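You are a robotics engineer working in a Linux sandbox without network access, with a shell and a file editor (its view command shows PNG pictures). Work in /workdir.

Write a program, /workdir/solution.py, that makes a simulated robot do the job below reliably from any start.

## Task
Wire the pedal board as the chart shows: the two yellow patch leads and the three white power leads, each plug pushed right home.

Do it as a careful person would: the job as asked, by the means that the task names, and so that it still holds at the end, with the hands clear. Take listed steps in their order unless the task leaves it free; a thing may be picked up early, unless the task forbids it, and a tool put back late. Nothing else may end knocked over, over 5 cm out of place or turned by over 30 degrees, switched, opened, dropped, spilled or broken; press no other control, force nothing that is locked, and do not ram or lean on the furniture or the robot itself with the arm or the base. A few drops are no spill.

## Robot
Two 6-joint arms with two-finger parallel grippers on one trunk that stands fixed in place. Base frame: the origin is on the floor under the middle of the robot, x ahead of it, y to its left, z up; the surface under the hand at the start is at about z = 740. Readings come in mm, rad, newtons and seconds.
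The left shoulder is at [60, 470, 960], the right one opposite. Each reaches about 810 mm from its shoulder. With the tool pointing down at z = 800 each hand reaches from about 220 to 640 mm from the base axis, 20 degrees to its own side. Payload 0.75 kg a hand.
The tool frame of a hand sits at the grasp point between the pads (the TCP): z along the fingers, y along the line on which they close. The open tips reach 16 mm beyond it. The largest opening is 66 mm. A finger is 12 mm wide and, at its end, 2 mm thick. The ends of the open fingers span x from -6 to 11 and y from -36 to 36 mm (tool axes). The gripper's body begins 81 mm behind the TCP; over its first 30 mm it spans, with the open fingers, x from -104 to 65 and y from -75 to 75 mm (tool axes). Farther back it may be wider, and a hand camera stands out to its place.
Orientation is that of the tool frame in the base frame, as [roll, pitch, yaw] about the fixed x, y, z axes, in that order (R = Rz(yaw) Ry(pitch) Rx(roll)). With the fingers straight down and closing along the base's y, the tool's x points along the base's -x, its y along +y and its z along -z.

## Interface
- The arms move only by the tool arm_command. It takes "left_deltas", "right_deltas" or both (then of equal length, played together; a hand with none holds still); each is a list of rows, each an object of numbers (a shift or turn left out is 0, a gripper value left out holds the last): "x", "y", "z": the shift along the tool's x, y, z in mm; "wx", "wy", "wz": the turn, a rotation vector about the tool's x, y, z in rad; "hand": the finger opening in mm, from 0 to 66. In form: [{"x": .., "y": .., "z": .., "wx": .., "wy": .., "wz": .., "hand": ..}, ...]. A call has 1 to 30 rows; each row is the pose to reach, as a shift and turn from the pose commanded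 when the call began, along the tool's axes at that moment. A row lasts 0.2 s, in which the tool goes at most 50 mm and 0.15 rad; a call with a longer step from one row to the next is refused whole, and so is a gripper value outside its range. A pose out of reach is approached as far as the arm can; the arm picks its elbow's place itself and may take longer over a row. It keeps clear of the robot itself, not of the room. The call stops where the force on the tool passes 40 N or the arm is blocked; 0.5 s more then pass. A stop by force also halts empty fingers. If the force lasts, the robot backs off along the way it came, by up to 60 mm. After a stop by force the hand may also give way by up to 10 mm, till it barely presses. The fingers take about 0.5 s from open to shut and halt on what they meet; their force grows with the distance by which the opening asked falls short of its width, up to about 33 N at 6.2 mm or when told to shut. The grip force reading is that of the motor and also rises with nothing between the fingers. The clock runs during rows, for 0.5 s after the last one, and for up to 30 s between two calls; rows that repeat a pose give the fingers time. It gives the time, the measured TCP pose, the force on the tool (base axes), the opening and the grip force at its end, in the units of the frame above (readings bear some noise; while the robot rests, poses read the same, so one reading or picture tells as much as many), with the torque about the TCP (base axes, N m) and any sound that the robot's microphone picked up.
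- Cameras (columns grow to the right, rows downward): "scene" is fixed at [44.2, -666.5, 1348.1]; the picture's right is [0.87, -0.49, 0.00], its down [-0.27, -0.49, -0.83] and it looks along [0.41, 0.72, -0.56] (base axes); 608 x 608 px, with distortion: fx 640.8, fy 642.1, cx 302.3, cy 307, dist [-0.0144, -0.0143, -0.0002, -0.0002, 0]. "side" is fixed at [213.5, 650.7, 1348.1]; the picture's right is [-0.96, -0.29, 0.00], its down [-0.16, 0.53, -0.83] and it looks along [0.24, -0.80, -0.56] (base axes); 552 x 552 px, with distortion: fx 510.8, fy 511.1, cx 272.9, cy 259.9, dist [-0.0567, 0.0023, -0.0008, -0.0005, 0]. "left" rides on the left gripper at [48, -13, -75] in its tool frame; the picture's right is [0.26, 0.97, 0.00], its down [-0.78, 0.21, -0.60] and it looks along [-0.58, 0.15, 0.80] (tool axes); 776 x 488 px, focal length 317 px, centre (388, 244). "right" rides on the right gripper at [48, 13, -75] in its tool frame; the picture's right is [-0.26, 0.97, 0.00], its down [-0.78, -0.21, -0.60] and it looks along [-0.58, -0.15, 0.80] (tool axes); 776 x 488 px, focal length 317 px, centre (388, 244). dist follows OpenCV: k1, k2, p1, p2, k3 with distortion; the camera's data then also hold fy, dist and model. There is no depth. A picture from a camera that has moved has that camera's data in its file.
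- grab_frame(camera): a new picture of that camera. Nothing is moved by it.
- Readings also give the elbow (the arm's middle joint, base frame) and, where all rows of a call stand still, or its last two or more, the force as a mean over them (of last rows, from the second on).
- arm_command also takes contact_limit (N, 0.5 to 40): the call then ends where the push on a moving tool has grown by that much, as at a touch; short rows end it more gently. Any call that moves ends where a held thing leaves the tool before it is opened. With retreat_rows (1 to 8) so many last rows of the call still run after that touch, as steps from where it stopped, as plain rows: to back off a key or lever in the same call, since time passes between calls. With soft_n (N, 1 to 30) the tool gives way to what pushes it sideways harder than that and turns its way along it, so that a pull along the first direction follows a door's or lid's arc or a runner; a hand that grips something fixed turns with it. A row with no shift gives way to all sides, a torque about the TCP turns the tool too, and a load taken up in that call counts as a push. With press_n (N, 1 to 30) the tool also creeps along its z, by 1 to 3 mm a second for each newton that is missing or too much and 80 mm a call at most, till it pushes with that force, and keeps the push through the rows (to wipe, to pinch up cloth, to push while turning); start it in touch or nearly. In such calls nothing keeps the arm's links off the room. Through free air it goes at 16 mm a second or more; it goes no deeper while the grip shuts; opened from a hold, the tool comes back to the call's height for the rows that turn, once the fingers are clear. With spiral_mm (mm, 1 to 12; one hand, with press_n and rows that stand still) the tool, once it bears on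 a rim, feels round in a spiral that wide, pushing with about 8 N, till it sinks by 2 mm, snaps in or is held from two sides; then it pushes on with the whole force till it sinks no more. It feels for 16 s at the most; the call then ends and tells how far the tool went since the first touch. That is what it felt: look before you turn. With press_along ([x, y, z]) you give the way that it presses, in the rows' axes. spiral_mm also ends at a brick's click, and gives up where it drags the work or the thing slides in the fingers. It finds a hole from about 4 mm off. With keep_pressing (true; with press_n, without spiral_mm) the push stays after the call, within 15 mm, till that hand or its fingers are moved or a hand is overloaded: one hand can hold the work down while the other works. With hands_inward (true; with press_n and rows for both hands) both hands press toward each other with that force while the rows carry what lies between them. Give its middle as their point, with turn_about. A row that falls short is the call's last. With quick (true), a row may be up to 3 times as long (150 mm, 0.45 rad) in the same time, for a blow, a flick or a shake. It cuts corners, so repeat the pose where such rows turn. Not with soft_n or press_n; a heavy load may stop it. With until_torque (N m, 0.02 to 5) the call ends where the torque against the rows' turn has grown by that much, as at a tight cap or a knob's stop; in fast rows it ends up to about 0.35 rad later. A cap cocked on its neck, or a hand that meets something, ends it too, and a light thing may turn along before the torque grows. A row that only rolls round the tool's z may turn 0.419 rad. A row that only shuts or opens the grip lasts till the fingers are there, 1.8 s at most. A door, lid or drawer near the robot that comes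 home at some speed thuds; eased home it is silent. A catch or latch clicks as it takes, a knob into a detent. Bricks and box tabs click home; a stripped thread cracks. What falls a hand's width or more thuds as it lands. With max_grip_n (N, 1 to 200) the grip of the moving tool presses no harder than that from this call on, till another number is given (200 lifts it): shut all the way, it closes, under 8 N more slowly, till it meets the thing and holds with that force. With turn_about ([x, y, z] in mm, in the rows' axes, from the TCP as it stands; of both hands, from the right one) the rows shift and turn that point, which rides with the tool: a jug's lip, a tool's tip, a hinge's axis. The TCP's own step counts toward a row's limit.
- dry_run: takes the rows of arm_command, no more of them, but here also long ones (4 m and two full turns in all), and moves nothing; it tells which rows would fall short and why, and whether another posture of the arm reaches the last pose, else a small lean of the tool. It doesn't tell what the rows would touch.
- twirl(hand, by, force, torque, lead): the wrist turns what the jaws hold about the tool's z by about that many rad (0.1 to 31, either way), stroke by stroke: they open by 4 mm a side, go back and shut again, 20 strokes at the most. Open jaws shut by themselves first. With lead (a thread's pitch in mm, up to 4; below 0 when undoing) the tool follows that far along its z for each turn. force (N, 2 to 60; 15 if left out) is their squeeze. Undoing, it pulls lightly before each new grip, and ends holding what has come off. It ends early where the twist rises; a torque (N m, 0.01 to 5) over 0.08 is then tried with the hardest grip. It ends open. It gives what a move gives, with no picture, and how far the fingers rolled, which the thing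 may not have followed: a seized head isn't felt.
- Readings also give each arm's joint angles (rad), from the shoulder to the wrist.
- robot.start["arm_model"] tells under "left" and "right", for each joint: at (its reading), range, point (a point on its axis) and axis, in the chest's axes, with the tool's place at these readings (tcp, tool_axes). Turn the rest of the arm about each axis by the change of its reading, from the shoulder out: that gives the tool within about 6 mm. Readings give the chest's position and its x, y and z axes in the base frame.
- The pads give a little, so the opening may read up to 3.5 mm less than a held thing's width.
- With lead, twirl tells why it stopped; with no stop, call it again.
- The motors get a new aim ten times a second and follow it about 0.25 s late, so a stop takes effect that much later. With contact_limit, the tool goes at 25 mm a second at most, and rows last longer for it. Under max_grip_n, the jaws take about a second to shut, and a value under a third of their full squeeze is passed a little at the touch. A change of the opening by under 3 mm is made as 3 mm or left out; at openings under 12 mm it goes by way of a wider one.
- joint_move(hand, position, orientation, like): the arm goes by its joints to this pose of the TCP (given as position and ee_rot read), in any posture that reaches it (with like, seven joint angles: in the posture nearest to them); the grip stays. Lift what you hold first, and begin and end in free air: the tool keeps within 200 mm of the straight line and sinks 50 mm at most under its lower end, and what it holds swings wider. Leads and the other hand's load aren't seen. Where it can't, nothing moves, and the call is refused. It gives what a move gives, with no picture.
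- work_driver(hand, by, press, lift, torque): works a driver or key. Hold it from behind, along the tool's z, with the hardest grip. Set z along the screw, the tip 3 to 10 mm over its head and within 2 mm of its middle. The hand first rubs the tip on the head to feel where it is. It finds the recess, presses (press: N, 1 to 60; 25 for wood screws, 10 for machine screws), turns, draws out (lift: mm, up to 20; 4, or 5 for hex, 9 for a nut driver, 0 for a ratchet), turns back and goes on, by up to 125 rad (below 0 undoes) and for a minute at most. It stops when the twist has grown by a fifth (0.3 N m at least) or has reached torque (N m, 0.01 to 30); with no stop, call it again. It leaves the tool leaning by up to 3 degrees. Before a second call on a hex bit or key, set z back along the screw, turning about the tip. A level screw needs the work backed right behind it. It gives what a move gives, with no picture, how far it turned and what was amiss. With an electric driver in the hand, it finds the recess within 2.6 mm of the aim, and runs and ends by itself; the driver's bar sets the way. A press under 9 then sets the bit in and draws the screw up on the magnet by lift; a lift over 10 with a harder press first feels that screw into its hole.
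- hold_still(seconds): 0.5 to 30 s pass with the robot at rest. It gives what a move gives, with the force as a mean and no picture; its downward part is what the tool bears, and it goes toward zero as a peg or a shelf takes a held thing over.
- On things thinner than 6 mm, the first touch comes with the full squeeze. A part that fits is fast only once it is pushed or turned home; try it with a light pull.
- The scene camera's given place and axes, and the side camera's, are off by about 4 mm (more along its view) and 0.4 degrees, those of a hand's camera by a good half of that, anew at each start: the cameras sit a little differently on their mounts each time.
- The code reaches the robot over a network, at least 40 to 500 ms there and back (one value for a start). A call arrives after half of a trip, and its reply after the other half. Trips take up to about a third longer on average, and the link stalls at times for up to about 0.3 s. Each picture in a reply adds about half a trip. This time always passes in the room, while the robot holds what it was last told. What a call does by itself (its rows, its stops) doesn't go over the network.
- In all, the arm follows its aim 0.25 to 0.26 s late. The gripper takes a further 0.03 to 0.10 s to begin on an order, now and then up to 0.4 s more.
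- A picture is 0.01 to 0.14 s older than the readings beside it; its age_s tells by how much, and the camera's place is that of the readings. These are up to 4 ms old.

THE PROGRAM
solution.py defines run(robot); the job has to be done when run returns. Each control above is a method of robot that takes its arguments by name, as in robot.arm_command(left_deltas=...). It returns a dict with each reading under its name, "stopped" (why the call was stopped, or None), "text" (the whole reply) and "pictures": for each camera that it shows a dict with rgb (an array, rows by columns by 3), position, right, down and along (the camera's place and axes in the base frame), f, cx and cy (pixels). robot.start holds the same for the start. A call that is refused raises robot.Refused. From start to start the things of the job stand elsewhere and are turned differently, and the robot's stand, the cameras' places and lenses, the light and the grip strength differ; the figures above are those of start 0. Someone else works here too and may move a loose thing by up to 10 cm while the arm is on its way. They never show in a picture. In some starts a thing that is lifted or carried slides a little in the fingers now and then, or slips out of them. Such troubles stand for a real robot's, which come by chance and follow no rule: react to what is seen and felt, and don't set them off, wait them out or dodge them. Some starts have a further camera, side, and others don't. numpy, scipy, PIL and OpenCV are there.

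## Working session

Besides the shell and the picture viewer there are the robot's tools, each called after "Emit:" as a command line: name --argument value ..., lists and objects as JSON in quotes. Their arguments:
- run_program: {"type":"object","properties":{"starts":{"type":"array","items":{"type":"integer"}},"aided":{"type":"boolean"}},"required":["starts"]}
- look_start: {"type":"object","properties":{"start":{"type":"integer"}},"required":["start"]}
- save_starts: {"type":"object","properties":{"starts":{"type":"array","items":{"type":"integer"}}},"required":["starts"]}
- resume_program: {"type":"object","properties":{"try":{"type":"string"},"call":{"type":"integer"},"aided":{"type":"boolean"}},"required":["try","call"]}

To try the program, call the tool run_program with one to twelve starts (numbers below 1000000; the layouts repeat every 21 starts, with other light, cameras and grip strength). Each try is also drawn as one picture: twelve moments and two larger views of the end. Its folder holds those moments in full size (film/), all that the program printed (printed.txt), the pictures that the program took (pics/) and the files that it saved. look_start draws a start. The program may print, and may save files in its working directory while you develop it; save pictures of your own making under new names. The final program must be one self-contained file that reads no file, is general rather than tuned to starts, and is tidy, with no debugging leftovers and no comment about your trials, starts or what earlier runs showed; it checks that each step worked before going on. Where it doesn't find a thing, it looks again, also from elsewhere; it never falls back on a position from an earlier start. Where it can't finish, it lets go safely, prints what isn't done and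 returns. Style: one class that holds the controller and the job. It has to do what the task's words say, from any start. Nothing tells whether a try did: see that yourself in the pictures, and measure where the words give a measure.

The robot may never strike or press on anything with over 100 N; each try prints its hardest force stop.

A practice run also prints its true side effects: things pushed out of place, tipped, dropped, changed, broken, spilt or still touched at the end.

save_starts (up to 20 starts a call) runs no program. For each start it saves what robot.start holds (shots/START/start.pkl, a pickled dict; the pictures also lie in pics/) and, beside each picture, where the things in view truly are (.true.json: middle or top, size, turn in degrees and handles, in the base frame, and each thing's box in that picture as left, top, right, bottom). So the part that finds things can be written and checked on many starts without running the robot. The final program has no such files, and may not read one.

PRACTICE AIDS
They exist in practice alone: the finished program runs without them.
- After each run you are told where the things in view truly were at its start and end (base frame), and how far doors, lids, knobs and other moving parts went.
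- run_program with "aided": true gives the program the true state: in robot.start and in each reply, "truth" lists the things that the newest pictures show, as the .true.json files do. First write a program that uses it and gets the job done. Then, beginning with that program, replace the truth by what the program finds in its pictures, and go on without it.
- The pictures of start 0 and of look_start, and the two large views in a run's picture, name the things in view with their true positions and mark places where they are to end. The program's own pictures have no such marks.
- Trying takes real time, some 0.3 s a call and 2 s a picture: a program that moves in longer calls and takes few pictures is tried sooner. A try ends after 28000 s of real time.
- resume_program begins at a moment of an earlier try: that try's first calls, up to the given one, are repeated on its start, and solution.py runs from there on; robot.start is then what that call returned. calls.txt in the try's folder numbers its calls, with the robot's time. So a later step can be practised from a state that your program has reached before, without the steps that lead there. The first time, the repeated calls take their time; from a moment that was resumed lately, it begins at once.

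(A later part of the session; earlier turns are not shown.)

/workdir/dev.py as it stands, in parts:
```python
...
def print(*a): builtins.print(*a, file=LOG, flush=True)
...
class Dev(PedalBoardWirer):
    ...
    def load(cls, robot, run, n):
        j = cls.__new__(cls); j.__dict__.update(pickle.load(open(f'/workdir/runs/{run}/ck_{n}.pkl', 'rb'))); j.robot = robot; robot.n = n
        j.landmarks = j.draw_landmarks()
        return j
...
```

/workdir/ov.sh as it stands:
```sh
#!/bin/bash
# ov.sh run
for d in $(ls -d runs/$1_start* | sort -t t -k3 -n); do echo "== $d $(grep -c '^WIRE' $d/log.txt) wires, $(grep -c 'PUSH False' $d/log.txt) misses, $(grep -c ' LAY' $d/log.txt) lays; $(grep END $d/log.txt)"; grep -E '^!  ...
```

Emit:
run_program --starts '[61,55,52,48,59,60,53,62,51,58,49,43]' --aided true

```text
start 61: the program ran to its end; ended at 626 s after 373 calls; force stops 0; side effects: none; picture: runs/024_start61/film.png
truly, at the start (base frame, mm): yellow patch lead middle [309.0, 155.0, 743.0]; yellow patch plug middle [422.0, 146.0, 747.0], turned 73.0 degrees; yellow patch plug middle [408.0, 100.0, 747.0], turned 73.0 degrees; yellow patch lead middle [353.0, -100.0, 743.0]; yellow patch plug middle [455.0, -50.0, 747.0], turned 104.0 degrees; yellow patch plug middle [466.0, -96.0, 747.0], turned 104.0 degrees; white power lead middle [323.0, 251.0, 742.0]; white power plug middle [435.0, 270.0, 745.0], turned 87.0 degrees; white power plug middle [432.0, 222.0, 745.0], turned 87.0 degrees; white power lead middle [371.0, 50.0, 742.0]; white power plug middle [483.0, 62.0, 745.0], turned 84.0 degrees; white power plug middle [478.0, 14.0, 745.0], turned 84.0 degrees; white power lead middle [330.0, -188.0, 742.0]; white power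 plug middle [436.0, -147.0, 745.0], turned 99.0 degrees; white power plug middle [443.0, -195.0, 745.0], turned 99.0 degrees; pedal board middle [580.0, 63.0, 782.0], turned -90.0 degrees
truly, at the end (base frame, mm): yellow patch lead middle [421.0, 127.0, 770.0]; yellow patch plug middle [521.0, 217.0, 786.0], turned 90.0 degrees; yellow patch plug middle [522.0, 38.0, 786.0], turned 90.0 degrees; yellow patch lead middle [414.0, -68.0, 765.0]; yellow patch plug middle [522.0, -43.0, 786.0], turned 90.0 degrees; yellow patch plug middle [522.0, -93.0, 786.0], turned 90.0 degrees; white power lead middle [404.0, 209.0, 764.0]; white power plug middle [511.0, 257.0, 786.0], turned 90.0 degrees; white power plug middle [511.0, 167.0, 786.0], turned 90.0 degrees; white power lead middle [405.0, 43.0, 763.0]; white power plug middle [511.0, 87.0, 786.0], turned 90.0 degrees; white power plug middle [512.0, -3.0, 786.0], turned 90.0 degrees; white power lead middle [424.0, -3.0, 773.0]; white power plug middle [511.0, 127.0, 787.0], turned 91.0 degrees; white power plug middle [512.0, -133.0, 786.0], turned 90.0 degrees; red-tipped pole piece middle [380.0, 405.0, 754.0], turned -90.0 degrees
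truly, parts that move: brown flat box left front ear turns from 90 (shut) to 0 (open) degrees: -0 at the start, -0 to -0 on the way, -0 at the end

start 55: the program ran to its end; ended at 1610 s after 926 calls; force stops 0; side effects: none; picture: runs/024_start55/film.png
truly, at the start (base frame, mm): yellow patch lead middle [300.0, 239.0, 743.0]; yellow patch plug middle [413.0, 241.0, 747.0], turned 79.0 degrees; yellow patch plug middle [404.0, 194.0, 747.0], turned 79.0 degrees; yellow patch lead middle [353.0, 34.0, 743.0]; yellow patch plug middle [466.0, 19.0, 747.0], turned 70.0 degrees; yellow patch plug middle [449.0, -26.0, 747.0], turned 70.0 degrees; white power lead middle [341.0, 335.0, 742.0]; white power plug middle [442.0, 386.0, 745.0], turned 104.0 degrees; white power plug middle [454.0, 339.0, 745.0], turned 104.0 degrees; white power lead middle [350.0, 137.0, 742.0]; white power plug middle [462.0, 128.0, 745.0], turned 73.0 degrees; white power plug middle [448.0, 82.0, 745.0], turned 73.0 degrees; white power lead middle [338.0, -60.0, 742.0]; white power plug middle [450.0, -74.0, 745.0], turned 70.0 degrees; white power plug middle [434.0, -120.0, 745.0], turned 70.0 degrees; red-tipped pole piece middle [380.0, 505.0, 754.0], turned -90.0 degrees
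truly, at the end (base frame, mm): yellow patch lead middle [434.0, 155.0, 769.0]; yellow patch plug middle [524.0, 257.0, 786.0], turned 96.0 degrees; yellow patch plug middle [544.0, 78.0, 786.0], turned 96.0 degrees; yellow patch lead middle [448.0, -37.0, 765.0]; yellow patch plug middle [552.0, -2.0, 786.0], turned 96.0 degrees; yellow patch plug middle [558.0, -51.0, 786.0], turned 96.0 degrees; white power lead middle [408.0, 239.0, 764.0]; white power plug middle [510.0, 295.0, 786.0], turned 96.0 degrees; white power plug middle [519.0, 206.0, 786.0], turned 96.0 degrees; white power lead middle [427.0, 72.0, 762.0]; white power plug middle [528.0, 126.0, 786.0], turned 96.0 degrees; white power plug middle [538.0, 37.0, 786.0], turned 96.0 degrees; white power lead middle [451.0, 30.0, 771.0]; white power plug middle [524.0, 166.0, 786.0], turned 97.0 degrees; white power plug middle [552.0, -92.0, 786.0], turned 96.0 degrees; brown flat box inner wall middle [363.0, -480.0, 741.0], turned to -0.0 degrees (shut 90.0, open 0.0)
truly, parts that move: brown flat box inner wall turns from 90 (shut) to 0 (open) degrees: -0 at the start, -0 to -0 on the way, -0 at the end; brown flat box left front ear turns from 90 (shut) to 0 (open) degrees: -0 at the start, -0 to -0 on the way, -0 at the end

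start 52: the program ran to its end; ended at 631 s after 376 calls; force stops 0; side effects: none; picture: runs/024_start52/film.png
truly, at the start (base frame, mm): yellow patch lead middle [267.0, 162.0, 743.0]; yellow patch plug middle [351.0, 239.0, 747.0], turned 120.0 degrees; yellow patch plug middle [375.0, 198.0, 747.0], turned 120.0 degrees; yellow patch lead middle [305.0, -41.0, 743.0]; yellow patch plug middle [407.0, 7.0, 747.0], turned 105.0 degrees; yellow patch plug middle [419.0, -39.0, 747.0], turned 101.0 degrees; white power lead middle [320.0, 294.0, 742.0]; white power plug middle [428.0, 329.0, 745.0], turned 96.0 degrees; white power plug middle [432.0, 281.0, 745.0], turned 96.0 degrees; white power lead middle [283.0, 44.0, 742.0]; white power plug middle [367.0, 120.0, 745.0], turned 120.0 degrees; white power plug middle [391.0, 78.0, 745.0], turned 120.0 degrees; white power lead middle [307.0, -113.0, 742.0]; white power plug middle [416.0, -88.0, 745.0], turned 96.0 degrees; white power plug middle [419.0, -136.0, 745.0], turned 89.0 degrees; blue-tipped pole piece middle [366.0, 505.0, 754.0], turned -90.0 degrees
truly, at the end (base frame, mm): yellow patch lead middle [404.0, 185.0, 772.0]; yellow patch plug middle [508.0, 273.0, 786.0], turned 88.0 degrees; yellow patch plug middle [500.0, 93.0, 786.0], turned 87.0 degrees; yellow patch lead middle [399.0, 19.0, 773.0]; yellow patch plug middle [497.0, 13.0, 786.0], turned 88.0 degrees; yellow patch plug middle [495.0, -37.0, 786.0], turned 87.0 degrees; white power lead middle [390.0, 270.0, 765.0]; white power plug middle [500.0, 313.0, 786.0], turned 88.0 degrees; white power plug middle [496.0, 223.0, 786.0], turned 88.0 degrees; white power lead middle [385.0, 104.0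, 761.0]; white power plug middle [492.0, 143.0, 786.0], turned 88.0 degrees; white power plug middle [489.0, 53.0, 786.0], turned 87.0 degrees; white power lead middle [400.0, 58.0, 778.0]; white power plug middle [494.0, 183.0, 786.0], turned 88.0 degrees; white power plug middle [483.0, -76.0, 786.0], turned 85.0 degrees; brown flat box left front ear middle [360.0, -362.0, 741.0], turned to -0.0 degrees (shut 90.0, open 0.0)
truly, parts that move: brown flat box left front ear turns from 90 (shut) to 0 (open) degrees: -0 at the start, -0 to -0 on the way, -0 at the end

start 48: the program ran to its end; ended at 680 s after 391 calls; force stops 0; side effects: none; picture: runs/024_start48/film.png
truly, at the start (base frame, mm): yellow patch lead middle [268.0, 53.0, 743.0]; yellow patch plug middle [379.0, 73.0, 747.0], turned 88.0 degrees; yellow patch plug middle [378.0, 25.0, 747.0], turned 88.0 degrees; yellow patch lead middle [320.0, -217.0, 744.0]; yellow patch plug middle [400.0, -137.0, 747.0], turned 123.0 degrees; yellow patch plug middle [424.0, -176.0, 747.0], turned 124.0 degrees; white power lead middle [380.0, 122.0, 742.0]; white power plug middle [481.0, 85.0, 745.0], turned 68.0 degrees; white power plug middle [463.0, 41.0, 745.0], turned 68.0 degrees; white power lead middle [338.0, -24.0, 742.0]; white power plug middle [451.0, -36.0, 745.0], turned 72.0 degrees; white power plug middle [436.0, -82.0, 745.0], turned 72.0 degrees; white power lead middle [302.0, -252.0, 743.0]; white power plug middle [413.0, -242.0, 746.0], turned 84.0 degrees; white power plug middle [411.0, -279.0, 745.0], turned 87.0 degrees; pedal board middle [582.0, -55.0, 782.0], turned -91.0 degrees
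truly, at the end (base frame, mm): yellow patch lead middle [425.0, 13.0, 769.0]; yellow patch plug middle [528.0, 101.0, 786.0], turned 89.0 degrees; yellow patch plug middle [523.0, -79.0, 786.0], turned 88.0 degrees; yellow patch lead middle [413.0, -176.0, 766.0]; yellow patch plug middle [522.0, -159.0, 786.0], turned 89.0 degrees; yellow patch plug middle [520.0, -209.0, 786.0], turned 89.0 degrees; white power lead middle [413.0, 116.0, 763.0]; white power plug middle [518.0, 141.0, 786.0], turned 89.0 degrees; white power plug middle [516.0, 51.0, 786.0], turned 89.0 degrees; white power lead middle [406.0, -75.0, 763.0]; white power plug middle [514.0, -29.0, 786.0], turned 89.0 degrees; white power plug middle [512.0, -119.0, 786.0], turned 89.0 degrees; white power lead middle [426.0, -118.0, 772.0]; white power plug middle [515.0, 11.0, 786.0], turned 89.0 degrees; white power plug middle [509.0, -249.0, 786.0], turned 88.0 degrees; blue-tipped pole piece middle [366.0, 355.0, 754.0], turned -90.0 degrees
truly, parts that move: brown flat box left front ear turns from 90 (shut) to 0 (open) degrees: -0 at the start, -0 to -0 on the way, -0 at the end

start 59: the program ran to its end; ended at 676 s after 360 calls; force stops 0; side effects: none; picture: runs/024_start59/film.png
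truly, at the start (base frame, mm): yellow patch lead middle [286.0, 134.0, 743.0]; yellow patch plug middle [398.0, 121.0, 747.0], turned 71.0 degrees; yellow patch plug middle [383.0, 76.0, 747.0], turned 71.0 degrees; yellow patch lead middle [283.0, -79.0, 746.0]; yellow patch plug middle [392.0, -124.0, 747.0], turned 57.0 degrees; yellow patch plug middle [354.0, -162.0, 747.0], turned 57.0 degrees; white power lead middle [338.0, 263.0, 742.0]; white power plug middle [451.0, 267.0, 745.0], turned 80.0 degrees; white power plug middle [442.0, 219.0, 745.0], turned 80.0 degrees; white power lead middle [352.0, -83.0, 743.0]; white power plug middle [454.0, -46.0, 745.0], turned 92.0 degrees; white power plug middle [469.0, -93.0, 745.0], turned 96.0 degrees; white power lead middle [365.0, -150.0, 743.0]; white power plug middle [476.0, -171.0, 745.0], turned 67.0 degrees; white power plug middle [457.0, -215.0, 745.0], turned 67.0 degrees; blue-tipped pole piece middle [366.0, 355.0, 754.0], turned -90.0 degrees
truly, at the end (base frame, mm): yellow patch lead middle [426.0, 57.0, 769.0]; yellow patch plug middle [530.0, 144.0, 786.0], turned 88.0 degrees; yellow patch plug middle [522.0, -36.0, 786.0], turned 87.0 degrees; yellow patch lead middle [433.0, -90.0, 772.0]; yellow patch plug middle [518.0, -116.0, 786.0], turned 87.0 degrees; yellow patch plug middle [516.0, -166.0, 786.0], turned 87.0 degrees; white power lead middle [412.0, 141.0, 764.0]; white power plug middle [522.0, 184.0, 786.0], turned 88.0 degrees; white power plug middle [518.0, 94.0, 786.0], turned 87.0 degrees; white power lead middle [415.0, -26.0, 762.0]; white power plug middle [514.0, 14.0, 786.0], turned 88.0 degrees; white power plug middle [510.0, -75.0, 786.0], turned 87.0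 degrees; white power lead middle [425.0, -74.0, 769.0]; white power plug middle [516.0, 53.0, 786.0], turned 91.0 degrees; white power plug middle [504.0, -205.0, 786.0], turned 86.0 degrees; blue-tipped pole piece middle [330.0, 385.0, 754.0], turned -90.0 degrees
truly, parts that move: brown flat box left front ear turns from 90 (shut) to 0 (open) degrees: -0 at the start, -0 to -0 on the way, -0 at the end

start 60: the program ran to its end; ended at 870 s after 489 calls; force stops 0; side effects: none; picture: runs/024_start60/film.png
truly, at the start (base frame, mm): yellow patch lead middle [345.0, 250.0, 743.0]; yellow patch plug middle [461.0, 251.0, 747.0], turned 66.0 degrees; yellow patch plug middle [441.0, 208.0, 747.0], turned 66.0 degrees; yellow patch lead middle [282.0, 87.0, 744.0]; yellow patch plug middle [392.0, 113.0, 747.0], turned 91.0 degrees; yellow patch plug middle [393.0, 66.0, 747.0], turned 91.0 degrees; white power lead middle [270.0, 289.0, 742.0]; white power plug middle [383.0, 281.0, 745.0], turned 74.0 degrees; white power plug middle [369.0, 235.0, 745.0], turned 74.0 degrees; white power lead middle [354.0, 112.0, 742.0]; white power plug middle [465.0, 134.0, 745.0], turned 89.0 degrees; white power plug middle [464.0, 86.0, 745.0], turned 89.0 degrees; white power lead middle [366.0, -19.0, 742.0]; white power plug middle [478.0, -36.0, 745.0], turned 69.0 degrees; white power plug middle [460.0, -81.0, 745.0], turned 69.0 degrees; pedal board middle [609.0, 153.0, 782.0], turned -82.0 degrees
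truly, at the end (base frame, mm): yellow patch lead middle [446.0, 185.0, 769.0]; yellow patch plug middle [530.0, 298.0, 786.0], turned 98.0 degrees; yellow patch plug middle [554.0, 120.0, 786.0], turned 98.0 degrees; yellow patch lead middle [461.0, 1.0, 766.0]; yellow patch plug middle [565.0, 41.0, 786.0], turned 98.0 degrees; yellow patch plug middle [572.0, -9.0, 786.0], turned 98.0 degrees; white power lead middle [414.0, 279.0, 765.0]; white power plug middle [514.0, 337.0, 786.0], turned 98.0 degrees; white power plug middle [527.0, 248.0, 786.0], turned 98.0 degrees; white power lead middle [438.0, 115.0, 761.0]; white power plug middle [537.0, 168.0, 786.0], turned 98.0 degrees; white power lead middle [464.0, 67.0, 768.0]; white power plug middle [532.0, 208.0, 786.0], turned 99.0 degrees; brown flat box inner wall middle [363.0, -480.0, 741.0], turned to -0.0 degrees (shut 90.0, open 0.0); brown flat box left front ear middle [410.0, -362.0, 741.0], turned to -0.0 degrees (shut 90.0, open 0.0); red-tipped pole piece middle [380.0, 505.0, 754.0], turned -90.0 degrees
truly, parts that move: brown flat box inner wall turns from 90 (shut) to 0 (open) degrees: -0 at the start, -0 to -0 on the way, -0 at the end; brown flat box left front ear turns from 90 (shut) to 0 (open) degrees: -0 at the start, -0 to -0 on the way, -0 at the end

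start 53: the program ran to its end; ended at 2363 s after 1014 calls; force stops 0; side effects: none; picture: runs/024_start53/film.png
truly, at the start (base frame, mm): yellow patch lead middle [322.0, 215.0, 745.0]; yellow patch plug middle [429.0, 247.0, 747.0], turned 97.0 degrees; yellow patch plug middle [435.0, 212.0, 747.0], turned 98.0 degrees; yellow patch lead middle [259.0, -16.0, 744.0]; yellow patch plug middle [351.0, 52.0, 747.0], turned 115.0 degrees; yellow patch plug middle [370.0, 7.0, 747.0], turned 111.0 degrees; white power lead middle [349.0, 317.0, 742.0]; white power plug middle [458.0, 346.0, 745.0], turned 92.0 degrees; white power plug middle [460.0, 298.0, 745.0], turned 92.0 degrees; white power lead middle [291.0, 208.0, 743.0]; white power plug middle [396.0, 170.0, 746.0], turned 59.0 degrees; white power plug middle [370.0, 126.0, 745.0], turned 59.0 degrees; white power lead middle [293.0, -56.0, 742.0]; white power plug middle [406.0, -46.0, 745.0], turned 84.0 degrees; white power plug middle [400.0, -94.0, 745.0], turned 82.0 degrees; pedal board middle [580.0, 103.0, 782.0], turned -93.0 degrees
truly, at the end (base frame, mm): yellow patch lead middle [413.0, 188.0, 764.0]; yellow patch plug middle [520.0, 268.0, 786.0], turned 84.0 degrees; yellow patch plug middle [502.0, 89.0, 786.0], turned 84.0 degrees; yellow patch lead middle [415.0, 41.0, 766.0]; yellow patch plug middle [494.0, 10.0, 786.0], turned 84.0 degrees; yellow patch plug middle [488.0, -40.0, 786.0], turned 85.0 degrees; white power lead middle [403.0, 274.0, 764.0]; white power plug middle [514.0, 309.0, 786.0], turned 84.0 degrees; white power plug middle [505.0, 220.0, 786.0], turned 84.0 degrees; white power lead middle [376.0, 102.0, 751.0]; white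 power plug middle [444.0, 57.0, 754.0], turned 28.0 degrees; white power plug middle [440.0, -10.0, 746.0], turned 42.0 degrees; white power lead middle [409.0, 138.0, 773.0]; white power plug middle [501.0, 180.0, 786.0], turned 85.0 degrees; white power plug middle [496.0, 139.0, 786.0], turned 86.0 degrees; brown flat box left front ear middle [360.0, -362.0, 741.0], turned to -0.0 degrees (shut 90.0, open 0.0)
truly, parts that move: brown flat box left front ear turns from 90 (shut) to 0 (open) degrees: -0 at the start, -0 to -0 on the way, -0 at the end

start 62: the program ran to its end; ended at 620 s after 377 calls; force stops 0; side effects: none; picture: runs/024_start62/film.png
truly, at the start (base frame, mm): yellow patch lead middle [312.0, 9.0, 743.0]; yellow patch plug middle [399.0, 80.0, 747.0], turned 118.0 degrees; yellow patch plug middle [422.0, 38.0, 747.0], turned 118.0 degrees; yellow patch lead middle [264.0, -155.0, 743.0]; yellow patch plug middle [370.0, -115.0, 747.0], turned 98.0 degrees; yellow patch plug middle [377.0, -163.0, 747.0], turned 98.0 degrees; white power lead middle [287.0, 205.0, 742.0]; white power plug middle [400.0, 199.0, 745.0], turned 75.0 degrees; white power plug middle [388.0, 153.0, 745.0], turned 75.0 degrees; white power lead middle [279.0, -69.0, 742.0]; white power plug middle [381.0, -20.0, 745.0], turned 104.0 degrees; white power plug middle [392.0, -67.0, 745.0], turned 104.0 degrees; white power lead middle [332.0, -221.0, 742.0]; white power plug middle [444.0, -203.0, 745.0], turned 87.0 degrees; white power plug middle [441.0, -251.0, 745.0], turned 87.0 degrees; red-tipped pole piece middle [330.0, 355.0, 754.0], turned -90.0 degrees
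truly, at the end (base frame, mm): yellow patch lead middle [400.0, 24.0, 769.0]; yellow patch plug middle [498.0, 117.0, 786.0], turned 92.0 degrees; yellow patch plug middle [502.0, -62.0, 786.0], turned 91.0 degrees; yellow patch lead middle [397.0, -168.0, 765.0]; yellow patch plug middle [504.0, -142.0, 786.0], turned 91.0 degrees; yellow patch plug middle [505.0, -192.0, 786.0], turned 91.0 degrees; white power lead middle [381.0, 107.0, 764.0]; white power plug middle [487.0, 157.0, 786.0], turned 91.0 degrees; white power plug middle [489.0, 67.0, 786.0], turned 91.0 degrees; white power lead middle [385.0, -64.0, 763.0]; white power plug middle [490.0, -13.0, 786.0], turned 91.0 degrees; white power plug middle [493.0, -103.0, 786.0], turned 91.0 degrees; white power lead middle [405.0, -104.0, 774.0]; white power plug middle [490.0, 27.0, 785.0], turned 92.0 degrees; white power plug middle [496.0, -233.0, 786.0], turned 91.0 degrees; blue-tipped pole piece middle [330.0, 385.0, 754.0], turned -90.0 degrees
truly, parts that move: brown flat box left front ear turns from 90 (shut) to 0 (open) degrees: -0 at the start, -0 to -0 on the way, -0 at the end

start 51: the program ran to its end; ended at 8 s after 49 calls; force stops 0; side effects: none; picture: runs/024_start51/film.png
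truly, at the start (base frame, mm): yellow patch lead middle [305.0, 224.0, 743.0]; yellow patch plug middle [418.0, 236.0, 747.0], turned 84.0 degrees; yellow patch plug middle [413.0, 188.0, 747.0], turned 84.0 degrees; yellow patch lead middle [273.0, -50.0, 744.0]; yellow patch plug middle [370.0, 9.0, 747.0], turned 112.0 degrees; yellow patch plug middle [385.0, -35.0, 747.0], turned 108.0 degrees; white power lead middle [331.0, 334.0, 742.0]; white power plug middle [435.0, 380.0, 745.0], turned 101.0 degrees; white power plug middle [444.0, 333.0, 745.0], turned 101.0 degrees; white power lead middle [328.0, 115.0, 742.0]; white power plug middle [440.0, 132.0, 745.0], turned 86.0 degrees; white power plug middle [436.0, 84.0, 745.0], turned 86.0 degrees; white power lead middle [285.0, -123.0, 742.0]; white power plug middle [394.0, -107.0, 745.0], turned 89.0 degrees; white power plug middle [396.0, -154.0, 745.0], turned 85.0 degrees; blue-tipped pole piece middle [366.0, 505.0, 754.0], turned -90.0 degrees
truly, at the end (base frame, mm): yellow patch lead middle [305.0, 224.0, 743.0]; yellow patch plug middle [418.0, 236.0, 747.0], turned 84.0 degrees; yellow patch plug middle [413.0, 188.0, 747.0], turned 84.0 degrees; yellow patch lead middle [273.0, -50.0, 744.0]; yellow patch plug middle [370.0, 9.0, 747.0], turned 112.0 degrees; yellow patch plug middle [385.0, -35.0, 747.0], turned 108.0 degrees; white power lead middle [331.0, 334.0, 742.0]; white power plug middle [435.0, 380.0, 745.0], turned 101.0 degrees; white power plug middle [444.0, 333.0, 745.0], turned 101.0 degrees; white power lead middle [328.0, 115.0, 742.0]; white power plug middle [440.0, 132.0, 745.0], turned 86.0 degrees; white power plug middle [436.0, 84.0, 745.0], turned 86.0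 degrees; white power lead middle [285.0, -123.0, 742.0]; white power plug middle [394.0, -107.0, 745.0], turned 89.0 degrees; white power plug middle [396.0, -154.0, 745.0], turned 85.0 degrees; brown flat box left front ear middle [360.0, -362.0, 741.0], turned to -0.0 degrees (shut 90.0, open 0.0)
truly, parts that move: brown flat box left front ear turns from 90 (shut) to 0 (open) degrees: -0 at the start, -0 to -0 on the way, -0 at the end

start 58: the program ran to its end; ended at 618 s after 360 calls; force stops 0; side effects: none; picture: runs/024_start58/film.png
truly, at the start (base frame, mm): yellow patch lead middle [310.0, 237.0, 743.0]; yellow patch plug middle [423.0, 244.0, 747.0], turned 82.0 degrees; yellow patch plug middle [416.0, 197.0, 747.0], turned 82.0 degrees; yellow patch lead middle [326.0, 61.0, 743.0]; yellow patch plug middle [438.0, 62.0, 747.0], turned 80.0 degrees; yellow patch plug middle [430.0, 15.0, 747.0], turned 76.0 degrees; white power lead middle [365.0, 414.0, 742.0]; white power plug middle [478.0, 414.0, 745.0], turned 78.0 degrees; white power plug middle [468.0, 367.0, 745.0], turned 78.0 degrees; white power lead middle [367.0, 126.0, 742.0]; white power plug middle [478.0, 146.0, 745.0], turned 88.0 degrees; white power plug middle [476.0, 98.0, 745.0], turned 88.0 degrees; white power lead middle [308.0, -14.0, 742.0]; white power plug middle [418.0, -41.0, 745.0], turned 65.0 degrees; white power plug middle [397.0, -84.0, 745.0], turned 62.0 degrees; blue-tipped pole piece middle [416.0, 505.0, 754.0], turned -90.0 degrees
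truly, at the end (base frame, mm): yellow patch lead middle [435.0, 233.0, 766.0]; yellow patch plug middle [539.0, 318.0, 786.0], turned 87.0 degrees; yellow patch plug middle [529.0, 138.0, 786.0], turned 87.0 degrees; yellow patch lead middle [415.0, 41.0, 765.0]; yellow patch plug middle [524.0, 58.0, 786.0], turned 87.0 degrees; yellow patch plug middle [522.0, 8.0, 786.0], turned 87.0 degrees; white power lead middle [421.0, 316.0, 764.0]; white power plug middle [531.0, 358.0, 786.0], turned 87.0 degrees; white power plug middle [526.0, 268.0, 786.0], turned 87.0 degrees; white power lead middle [412.0, 150.0, 764.0]; white power plug middle [521.0, 188.0, 786.0], turned 87.0 degrees; white power plug middle [516.0, 99.0, 786.0], turned 87.0 degrees; white power lead middle [429.0, 104.0, 773.0]; white power plug middle [524.0, 228.0, 786.0], turned 88.0 degrees; white power plug middle [509.0, -31.0, 786.0], turned 87.0 degrees; brown flat box inner wall middle [363.0, -480.0, 741.0], turned to -0.0 degrees (shut 90.0, open 0.0)
truly, parts that move: brown flat box left front ear turns from 90 (shut) to 0 (open) degrees: -0 at the start, -0 to -0 on the way, -0 at the end; brown flat box inner wall turns from 90 (shut) to 0 (open) degrees: -0 at the start, -0 to -0 on the way, -0 at the end

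start 49: the program ran to its end; ended at 833 s after 400 calls; force stops 0; side effects: none; picture: runs/024_start49/film.png
truly, at the start (base frame, mm): yellow patch lead middle [252.0, 150.0, 744.0]; yellow patch plug middle [362.0, 177.0, 747.0], turned 92.0 degrees; yellow patch plug middle [363.0, 128.0, 747.0], turned 89.0 degrees; yellow patch lead middle [307.0, -62.0, 743.0]; yellow patch plug middle [414.0, -27.0, 747.0], turned 96.0 degrees; yellow patch plug middle [419.0, -75.0, 747.0], turned 96.0 degrees; white power lead middle [344.0, 236.0, 742.0]; white power plug middle [454.0, 261.0, 745.0], turned 90.0 degrees; white power plug middle [454.0, 213.0, 745.0], turned 90.0 degrees; white power lead middle [306.0, 101.0, 742.0]; white power plug middle [417.0, 82.0, 745.0], turned 68.0 degrees; white power plug middle [399.0, 37.0, 745.0], turned 68.0 degrees; white power lead middle [324.0, -220.0, 742.0]; white power plug middle [408.0, -145.0, 745.0], turned 120.0 degrees; white power plug middle [432.0, -186.0, 745.0], turned 120.0 degrees; white rewound pickup middle [490.0, -313.0, 749.0], turned -6.0 degrees
truly, at the end (base frame, mm): yellow patch lead middle [425.0, 148.0, 768.0]; yellow patch plug middle [531.0, 232.0, 786.0], turned 86.0 degrees; yellow patch plug middle [519.0, 53.0, 786.0], turned 86.0 degrees; yellow patch lead middle [405.0, -42.0, 766.0]; yellow patch plug middle [514.0, -27.0, 786.0], turned 86.0 degrees; yellow patch plug middle [511.0, -77.0, 786.0], turned 86.0 degrees; white power lead middle [413.0, 233.0, 765.0]; white power plug middle [524.0, 273.0, 786.0], turned 87.0 degrees; white power plug middle [518.0, 183.0, 786.0], turned 86.0 degrees; white power lead middle [402.0, 62.0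, 764.0]; white power plug middle [512.0, 103.0, 786.0], turned 86.0 degrees; white power plug middle [506.0, 14.0, 786.0], turned 86.0 degrees; white power lead middle [419.0, 19.0, 774.0]; white power plug middle [515.0, 143.0, 787.0], turned 87.0 degrees; white power plug middle [498.0, -116.0, 785.0], turned 85.0 degrees; red-tipped pole piece middle [330.0, 455.0, 754.0], turned -90.0 degrees
truly, parts that move: brown flat box left front ear turns from 90 (shut) to 0 (open) degrees: -0 at the start, -0 to -0 on the way, -0 at the end; brown flat box wall top turns from 90 (shut) to 0 (open) degrees: -0 at the start, -0 to -0 on the way, -0 at the end

start 43: the program ran to its end; ended at 517 s after 328 calls; force stops 0; side effects: none; picture: runs/024_start43/film.png
truly, at the start (base frame, mm): yellow patch lead middle [315.0, 102.0, 743.0]; yellow patch plug middle [426.0, 83.0, 747.0], turned 68.0 degrees; yellow patch plug middle [408.0, 38.0, 747.0], turned 68.0 degrees; yellow patch lead middle [301.0, -116.0, 743.0]; yellow patch plug middle [412.0, -98.0, 747.0], turned 87.0 degrees; yellow patch plug middle [409.0, -146.0, 747.0], turned 87.0 degrees; white power lead middle [271.0, 186.0, 742.0]; white power plug middle [384.0, 184.0, 745.0], turned 77.0 degrees; white power plug middle [373.0, 138.0, 745.0], turned 77.0 degrees; white power lead middle [315.0, -39.0, 742.0]; white power plug middle [425.0, -11.0, 745.0], turned 92.0 degrees; white power plug middle [426.0, -59.0, 745.0], turned 92.0 degrees; white power lead middle [313.0, -239.0, 742.0]; white power plug middle [426.0, -237.0, 745.0], turned 79.0 degrees; white power plug middle [416.0, -284.0, 745.0], turned 79.0 degrees; pedal board middle [559.0, -19.0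, 782.0], turned -85.0 degrees
truly, at the end (base frame, mm): yellow patch lead middle [395.0, 32.0, 769.0]; yellow patch plug middle [487.0, 130.0, 786.0], turned 95.0 degrees; yellow patch plug middle [502.0, -49.0, 786.0], turned 95.0 degrees; yellow patch lead middle [403.0, -163.0, 765.0]; yellow patch plug middle [509.0, -129.0, 786.0], turned 95.0 degrees; yellow patch plug middle [512.0, -179.0, 786.0], turned 95.0 degrees; white power lead middle [371.0, 112.0, 765.0]; white power plug middle [473.0, 169.0, 786.0], turned 95.0 degrees; white power plug middle [481.0, 79.0, 786.0], turned 95.0 degrees; white power lead middle [386.0, -58.0, 763.0]; white power plug middle [488.0, -1.0, 786.0], turned 95.0 degrees; white power plug middle [496.0, -90.0, 786.0], turned 95.0 degrees; white power lead middle [408.0, -97.0, 773.0]; white power plug middle [484.0, 39.0, 786.0], turned 96.0 degrees; white power plug middle [507.0, -219.0, 786.0], turned 94.0 degrees; blue-tipped pole piece middle [330.0, 385.0, 754.0], turned -90.0 degrees
truly, parts that move: brown flat box left front ear turns from 90 (shut) to 0 (open) degrees: -0 at the start, -0 to -0 on the way, -0 at the end
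```

```bash
cd /workdir; ./ov.sh 024 10 | cut -c1-150; head -20 runs/024_start51/log.txt | cut -c1-200
```

```text
== runs/024_start43 10 wires, 0 misses, 0 lays; END real 881 calls 328
INSPECT 327 y-105:-0.1 y-155:1.2 y155:0.2 y-25:-0.0 w65:0.1 w-195:-0.1 w25:-0.0 w-65:0.0 w195:-0.0 w105:0.1
== runs/024_start48 12 wires, 0 misses, 2 lays; END real 1120 calls 391
! SETBACK 186 ['wire', 'insert', 'make_fast', 'make_fast', 'see_hold']
Setback: the plug sits badly in the fingers
INSPECT 390 y155:0.2 y-25:-0.6 y-105:-0.4 y-155:0.2 w195:0.0 w105:-0.1 w25:0.0 w-65:0.1 w65:-0.0 w-195:-0.1
== runs/024_start49 13 wires, 0 misses, 3 lays; END real 1249 calls 400
INSPECT 399 y155:0.1 y-25:-0.0 y-105:0.2 y-155:0.1 w25:-0.1 w-65:0.2 w195:-0.0 w105:-0.1 w65:-0.2 w-195:0.4
== runs/024_start51 0 wires, 0 misses, 0 lays; END real 13 calls 3
! SETBACK 1 ['recover', 'anchor', 'call', 'call', '_answer']
Setback: it found no way there; nothing moved
! SETBACK 1 ['recover', 'anchor', 'call', 'call', '_answer']
Setback: it found no way there; nothing moved
! SETBACK 1 ['recover', 'anchor', 'call', 'call', '_answer']
Setback: it found no way there; nothing moved
! SETBACK 1 ['recover', 'anchor', 'call', 'call', '_answer']
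Setback: it found no way there; nothing moved
! SETBACK 1 ['recover', 'anchor', 'call', 'call', '_answer']
Setback: it found no way there; nothing moved
== runs/024_start52 13 wires, 0 misses, 3 lays; END real 1026 calls 376
INSPECT 375 y155:0.1 y-25:-0.1 y-105:0.3 y-155:0.1 w195:-0.0 w105:-0.1 w65:0.0 w-195:0.1 w25:-0.1 w-65:0.2
== runs/024_start53 42 wires, 0 misses, 15 lays; END real 3248 calls 1014
! SETBACK 174 ['advance', 'wire', 'wire', 'see_hold']
Setback: the plug sits badly in the fingers
! SETBACK 203 ['advance', 'wire', 'wire', 'see_hold']
Setback: the plug sits badly in the fingers
! SETBACK 224 ['advance', 'wire', 'wire', 'see_hold']
Setback: the plug sits badly in the fingers
! SETBACK 340 ['advance', 'wire', 'wire', 'see_hold']
Setback: the plug sits badly in the fingers
! SETBACK 367 ['advance', 'wire', 'wire', 'see_hold']
Setback: the plug sits badly in the fingers
INSPECT 995 y155:-0.1 y-25:0.2 y-105:0.1 y-155:-0.4 w195:0.0 w105:-0.1 w65:0.0 w-195:None w25:-0.0 w-65:0.0
== runs/024_start55 37 wires, 0 misses, 27 lays; END real 2566 calls 926
! SETBACK 96 ['advance', 'wire', 'wire', 'see_hold']
Setback: the plug sits badly in the fingers
! SETBACK 119 ['advance', 'wire', 'wire', 'see_hold']
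Setback: the plug sits badly in the fingers
! SETBACK 212 ['advance', 'wire', 'wire', 'see_hold']
Setback: the plug sits badly in the fingers
! SETBACK 393 ['advance', 'wire', 'wire', 'see_hold']
Setback: the plug sits badly in the fingers
! SETBACK 414 ['advance', 'wire', 'wire', 'see_hold']
Setback: the plug sits badly in the fingers
INSPECT 925 y-105:-0.2 y-155:0.2 y155:0.0 y-25:0.2 w65:0.4 w-195:0.1 w25:-0.1 w-65:-0.0 w195:-0.1 w105:-0.2
== runs/024_start58 11 wires, 0 misses, 1 lays; END real 1026 calls 360
INSPECT 359 y-105:0.2 y-155:0.0 y155:0.0 y-25:0.0 w65:-0.1 w-195:-0.3 w195:-0.1 w105:-0.1 w25:-0.0 w-65:0.1
== runs/024_start59 12 wires, 0 misses, 0 lays; END real 1143 calls 360
! SLIDE 108 DELAY IN site 0 by [-24 46]
! SLIDE 122 DELAY IN site -19 by [-32 31]
INSPECT 359 y155:-0.1 y-25:-0.0 y-105:-0.2 y-155:0.1 w65:0.3 w-195:-0.0 w25:0.3 w-65:0.2 w195:-0.0 w105:0.1
== runs/024_start60 16 wires, 0 misses, 4 lays; END real 1364 calls 489
! SLIDE 235 POWER 18 V site 10 by [-4 -25]
! SLIDE 393 POWER 9 V site -19 by [15 -32]
RESEAT 466 FUZZ OUT 1.5294182359768242
 FAST 479 True
INSPECT 488 y155:0.4 y-25:-0.2 y-105:-0.3 y-155:0.2 w25:0.0 w-65:0.2 w195:0.2 w105:0.1 w65:0.1 w-195:0.1
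== runs/024_start61 12 wires, 0 misses, 2 lays; END real 1034 calls 373
INSPECT 372 y155:-0.0 y-25:0.2 y-105:0.1 y-155:-0.0 w25:-0.0 w-65:0.1 w65:-0.3 w-195:-0.1 w195:-0.1 w105:-0.1
== runs/024_start62 13 wires, 0 misses, 2 lays; END real 1019 calls 377
! SLIDE 214 POWER 18 V site 10 by [20 15]
INSPECT 376 y-105:-0.1 y-155:0.1 y155:0.1 y-25:-0.1 w195:-0.1 w105:-0.1 w25:0.3 w-65:-0.0 w65:0.4 w-195:-0.2
! SETBACK 1 ['recover', 'anchor', 'call', 'call', '_answer']
Setback: it found no way there; nothing moved
! SETBACK 1 ['recover', 'anchor', 'call', 'call', '_answer']
Setback: it found no way there; nothing moved
! SETBACK 1 ['recover', 'anchor', 'call', 'call', '_answer']
Setback: it found no way there; nothing moved
! SETBACK 1 ['recover', 'anchor', 'call', 'call', '_answer']
Setback: it found no way there; nothing moved
! SETBACK 1 ['recover', 'anchor', 'call', 'call', '_answer']
Setback: it found no way there; nothing moved
! SETBACK 1 ['recover', 'anchor', 'call', 'call', '_answer']
Setback: it found no way there; nothing moved
! SETBACK 1 ['recover', 'anchor', 'call', 'call', '_answer']
Setback: it found no way there; nothing moved
! SETBACK 1 ['recover', 'anchor', 'call', 'call', '_answer']
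Setback: it found no way there; nothing moved
! SETBACK 1 ['recover', 'anchor', 'call', 'call', '_answer']
Setback: it found no way there; nothing moved
! SETBACK 1 ['recover', 'anchor', 'call', 'call', '_answer']
Setback: it found no way there; nothing moved
```

```bash
cd /workdir && python3 - <<'EOF'
import pickle
log=pickle.load(open('runs/024_start51/log.pkl','rb'))
for l in log: print(l[0],l[1],l[2],{k:v for k,v in l[3].items() if 'joint' in k or 'position' in k or 'rot' in k})
EOF
head -8 runs/024_start51/calls.txt | cut -c1-400; tail -4 runs/024_start51/calls.txt | cut -c1-200; grep -E '^WIRE|^! SET|^RESEAT|! SLIDE|fit ' runs/024_start55/log.txt | grep -B1 -E '^! SET|^WIRE' | grep -v '^--' | cut -c1-90 | head -100
```

```text
1 joint_move {'hand': 'left', 'position': [354.3, 372.8, 1016.9], 'orientation': [3.136, -0.014, 3.14], 'like': [0.319, -0.131, 0.0, 1.915, -0.002, 1.374, 0.318]} {'left_position': [351.5, 374.0, 1009.3], 'left_ee_rot': [3.129, -0.035, 3.14], 'left_joint angles': [0.319, -0.131, 0.0, 1.89, -0.002, 1.421, 0.318], 'right_position': [288.0, 12.0, 1035.9], 'right_ee_rot': [-3.126, -0.007, -3.138], 'right_joint angles': [1.129, 0.808, 0.0, 0.382, 0.0, 1.969, 1.124], 'chest position': [0.0, -0.0, 960.2]}
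2 arm_command ['right_deltas'] {'left_position': [352.1, 373.5, 1010.4], 'left_ee_rot': [3.129, -0.033, 3.14], 'left_joint angles': [0.319, -0.131, 0.0, 1.887, 0.0, 1.422, 0.318], 'right_position': [329.0, -399.8, 987.6], 'right_ee_rot': [3.117, 0.023, -3.141], 'right_joint angles': [0.241, -0.251, 0.0, 2.086, 0.019, 1.281, 0.236], "right joints allow a turn about the tool's z of": [2.793, -3.142], 'chest position': [0.0, -0.0, 960.2]}
3 joint_move {'hand': 'right', 'position': [329.0, -399.8, 1002.6], 'orientation': [3.117, 0.023, -3.141], 'like': [0.241, -0.251, 0.0, 2.086, 0.019, 1.281, 0.236]} {'left_position': [352.2, 373.5, 1010.5], 'left_ee_rot': [3.129, -0.033, 3.14], 'left_joint angles': [0.319, -0.131, 0.0, 1.887, 0.0, 1.422, 0.318], 'right_position': [326.3, -400.4, 994.7], 'right_ee_rot': [3.123, 0.0, 3.141], 'right_joint angles': [0.241, -0.253, 0.0, 2.061, 0.019, 1.328, 0.236], 'chest position': [0.0, -0.0, 960.2]}
1 0.9 s joint_move
2 6.9 s arm_command
3 7.7 s joint_move
1 0.9 s joint_move
2 6.9 s arm_command
3 7.7 s joint_move
WIRE 14 POWER 12 V 65.0 real 106
     fit white [19.9 0.1 -11.8] [-0.0 2.0] 0.77
WIRE 45 DELAY IN -155.0 real 203
     fit yellow [16.9 0.1 -10.0] [0.1 0.8] 0.73
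WIRE 82 DELAY 12 V -195.0 real 304
     fit white [13.2 -0.1 -12.0] [-0.3 -22.8] 0.75
! SETBACK 96 ['advance', 'wire', 'wire', 'see_hold']
WIRE 107 DELAY 12 V -195.0 real 389
     fit white [12.9 0.6 -14.3] [-0.3 -24.0] 0.68
! SETBACK 119 ['advance', 'wire', 'wire', 'see_hold']
WIRE 130 CHORUS OUT -105.0 real 463
     fit yellow [16.9 0.0 -10.9] [-0.1 0.7] 0.75
WIRE 168 POWER 18 V 25.0 real 570
     fit white [17.7 -0.0 -10.9] [-0.0 5.0] 0.84
WIRE 200 DELAY 12 V -195.0 real 660
     fit white [12.5 0.8 -12.5] [-0.1 -22.8] 0.52
! SETBACK 212 ['advance', 'wire', 'wire', 'see_hold']
WIRE 223 CHORUS 18 V -65.0 real 735
     fit white [16.9 -0.1 -12.2] [0.0 1.1] 0.84
WIRE 253 CHORUS IN -25.0 real 798
     fit yellow [16.0 -0.0 -10.2] [0.3 1.1] 0.7
WIRE 292 FUZZ OUT 155.0 real 893
     fit yellow [17.9 -0.0 -11.1] [0.1 0.4] 0.84
WIRE 325 POWER 9 V 105.0 real 955
     fit white [16.6 -0.1 -11.8] [0.1 1.1] 0.82
WIRE 354 FUZZ 9 V 195.0 real 1015
     fit white [18.3 0.1 -12.2] [0.1 3.0] 0.86
WIRE 381 DELAY 12 V -195.0 real 1077
     fit white [13.3 0.4 -15.8] [-0.2 -23.1] 0.82
! SETBACK 393 ['advance', 'wire', 'wire', 'see_hold']
WIRE 400 DELAY 12 V -195.0 real 1135
     fit white [14.5 0.5 -15.5] [-0.2 -22.8] 0.8
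! SETBACK 414 ['advance', 'wire', 'wire', 'see_hold']
WIRE 421 DELAY 12 V -195.0 real 1201
     fit white [13.9 0.3 -19.0] [-0.2 -23.1] 0.89
! SETBACK 435 ['advance', 'wire', 'wire', 'see_hold']
WIRE 442 DELAY 12 V -195.0 real 1269
     fit white [14.0 0.2 -14.4] [-0.1 -22.1] 0.66
! SETBACK 454 ['advance', 'wire', 'wire', 'see_hold']
WIRE 461 DELAY 12 V -195.0 real 1329
     fit white [12.6 0.6 -14.3] [-0.4 -21.8] 0.8
! SETBACK 473 ['advance', 'wire', 'wire', 'see_hold']
WIRE 480 DELAY 12 V -195.0 real 1383
     fit white [15.0 0.2 -13.4] [-0.2 -21.6] 0.59
! SETBACK 493 ['advance', 'wire', 'wire', 'see_hold']
WIRE 500 DELAY 12 V -195.0 real 1433
     fit white [12.6 0.6 -13.5] [-0.2 -22.2] 0.75
! SETBACK 512 ['advance', 'wire', 'wire', 'see_hold']
WIRE 519 DELAY 12 V -195.0 real 1478
     fit white [13.0 0.7 -14.5] [-0.4 -21.1] 0.61
! SETBACK 531 ['advance', 'wire', 'wire', 'see_hold']
WIRE 538 DELAY 12 V -195.0 real 1529
     fit white [13.2 0.4 -14.4] [-0.3 -21.1] 0.8
! SETBACK 550 ['advance', 'wire', 'wire', 'see_hold']
WIRE 557 DELAY 12 V -195.0 real 1581
     fit white [15.2 0.4 -15.3] [-0.3 -20.8] 0.61
! SETBACK 569 ['advance', 'wire', 'wire', 'see_hold']
WIRE 576 DELAY 12 V -195.0 real 1641
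     fit white [13.3 0.4 -15.1] [-0.3 -18.9] 0.84
! SETBACK 590 ['advance', 'wire', 'wire', 'insert', 'see_hold']
WIRE 597 DELAY 12 V -195.0 real 1696
     fit white [14.5 0.4 -15.7] [-0.4 -20.4] 0.57
! SETBACK 609 ['advance', 'wire', 'wire', 'see_hold']
WIRE 616 DELAY 12 V -195.0 real 1747
     fit white [13.8 0.3 -16.6] [-0.0 -20.7] 0.91
! SETBACK 630 ['advance', 'wire', 'wire', 'see_hold']
WIRE 637 DELAY 12 V -195.0 real 1793
     fit white [12.4 0.1 -14.5] [-0.2 -20.1] 0.61
! SETBACK 649 ['advance', 'wire', 'wire', 'see_hold']
WIRE 656 DELAY 12 V -195.0 real 1840
     fit white [12.3 0.6 -13.5] [-0.3 -21.3] 0.77
! SETBACK 668 ['advance', 'wire', 'wire', 'see_hold']
WIRE 675 DELAY 12 V -195.0 real 1886
     fit white [13.2 0.5 -15.3] [-0.4 -21.8] 0.77
! SETBACK 687 ['advance', 'wire', 'wire', 'see_hold']
WIRE 694 DELAY 12 V -195.0 real 1934
     fit white [12.5 0.3 -13.8] [-0.0 -21.1] 0.61
! SETBACK 708 ['advance', 'wire', 'wire', 'see_hold']
WIRE 715 DELAY 12 V -195.0 real 1983
     fit white [13.0 0.6 -13.8] [-0.1 -21.6] 0.77
! SETBACK 727 ['advance', 'wire', 'wire', 'see_hold']
WIRE 734 DELAY 12 V -195.0 real 2034
     fit white [14.0 0.2 -15.3] [-0.1 -21.9] 0.55
! SETBACK 746 ['advance', 'wire', 'wire', 'see_hold']
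WIRE 753 DELAY 12 V -195.0 real 2094
     fit white [13.1 0.8 -12.3] [-0.2 -20.2] 0.75
! SETBACK 765 ['advance', 'wire', 'wire', 'see_hold']
WIRE 772 DELAY 12 V -195.0 real 2149
     fit white [12.2 0.3 -15.2] [-0.1 -22.6] 0.73
! SETBACK 785 ['advance', 'wire', 'wire', 'see_hold']
WIRE 792 DELAY 12 V -195.0 real 2208
     fit white [14.4 0.1 -13.9] [-0.1 -20.6] 0.68
! SETBACK 807 ['advance', 'wire', 'wire', 'insert', 'see_hold']
WIRE 814 DELAY 12 V -195.0 real 2286
     fit white [14.9 0.3 -15.6] [-0.3 -20.6] 0.57
! SETBACK 826 ['advance', 'wire', 'wire', 'see_hold']
WIRE 833 DELAY 12 V -195.0 real 2352
     fit white [15.5 0.2 -16.5] [-0.2 -20.2] 0.68
! SETBACK 847 ['advance', 'wire', 'wire', 'see_hold']
WIRE 854 DELAY 12 V -195.0 real 2421
```

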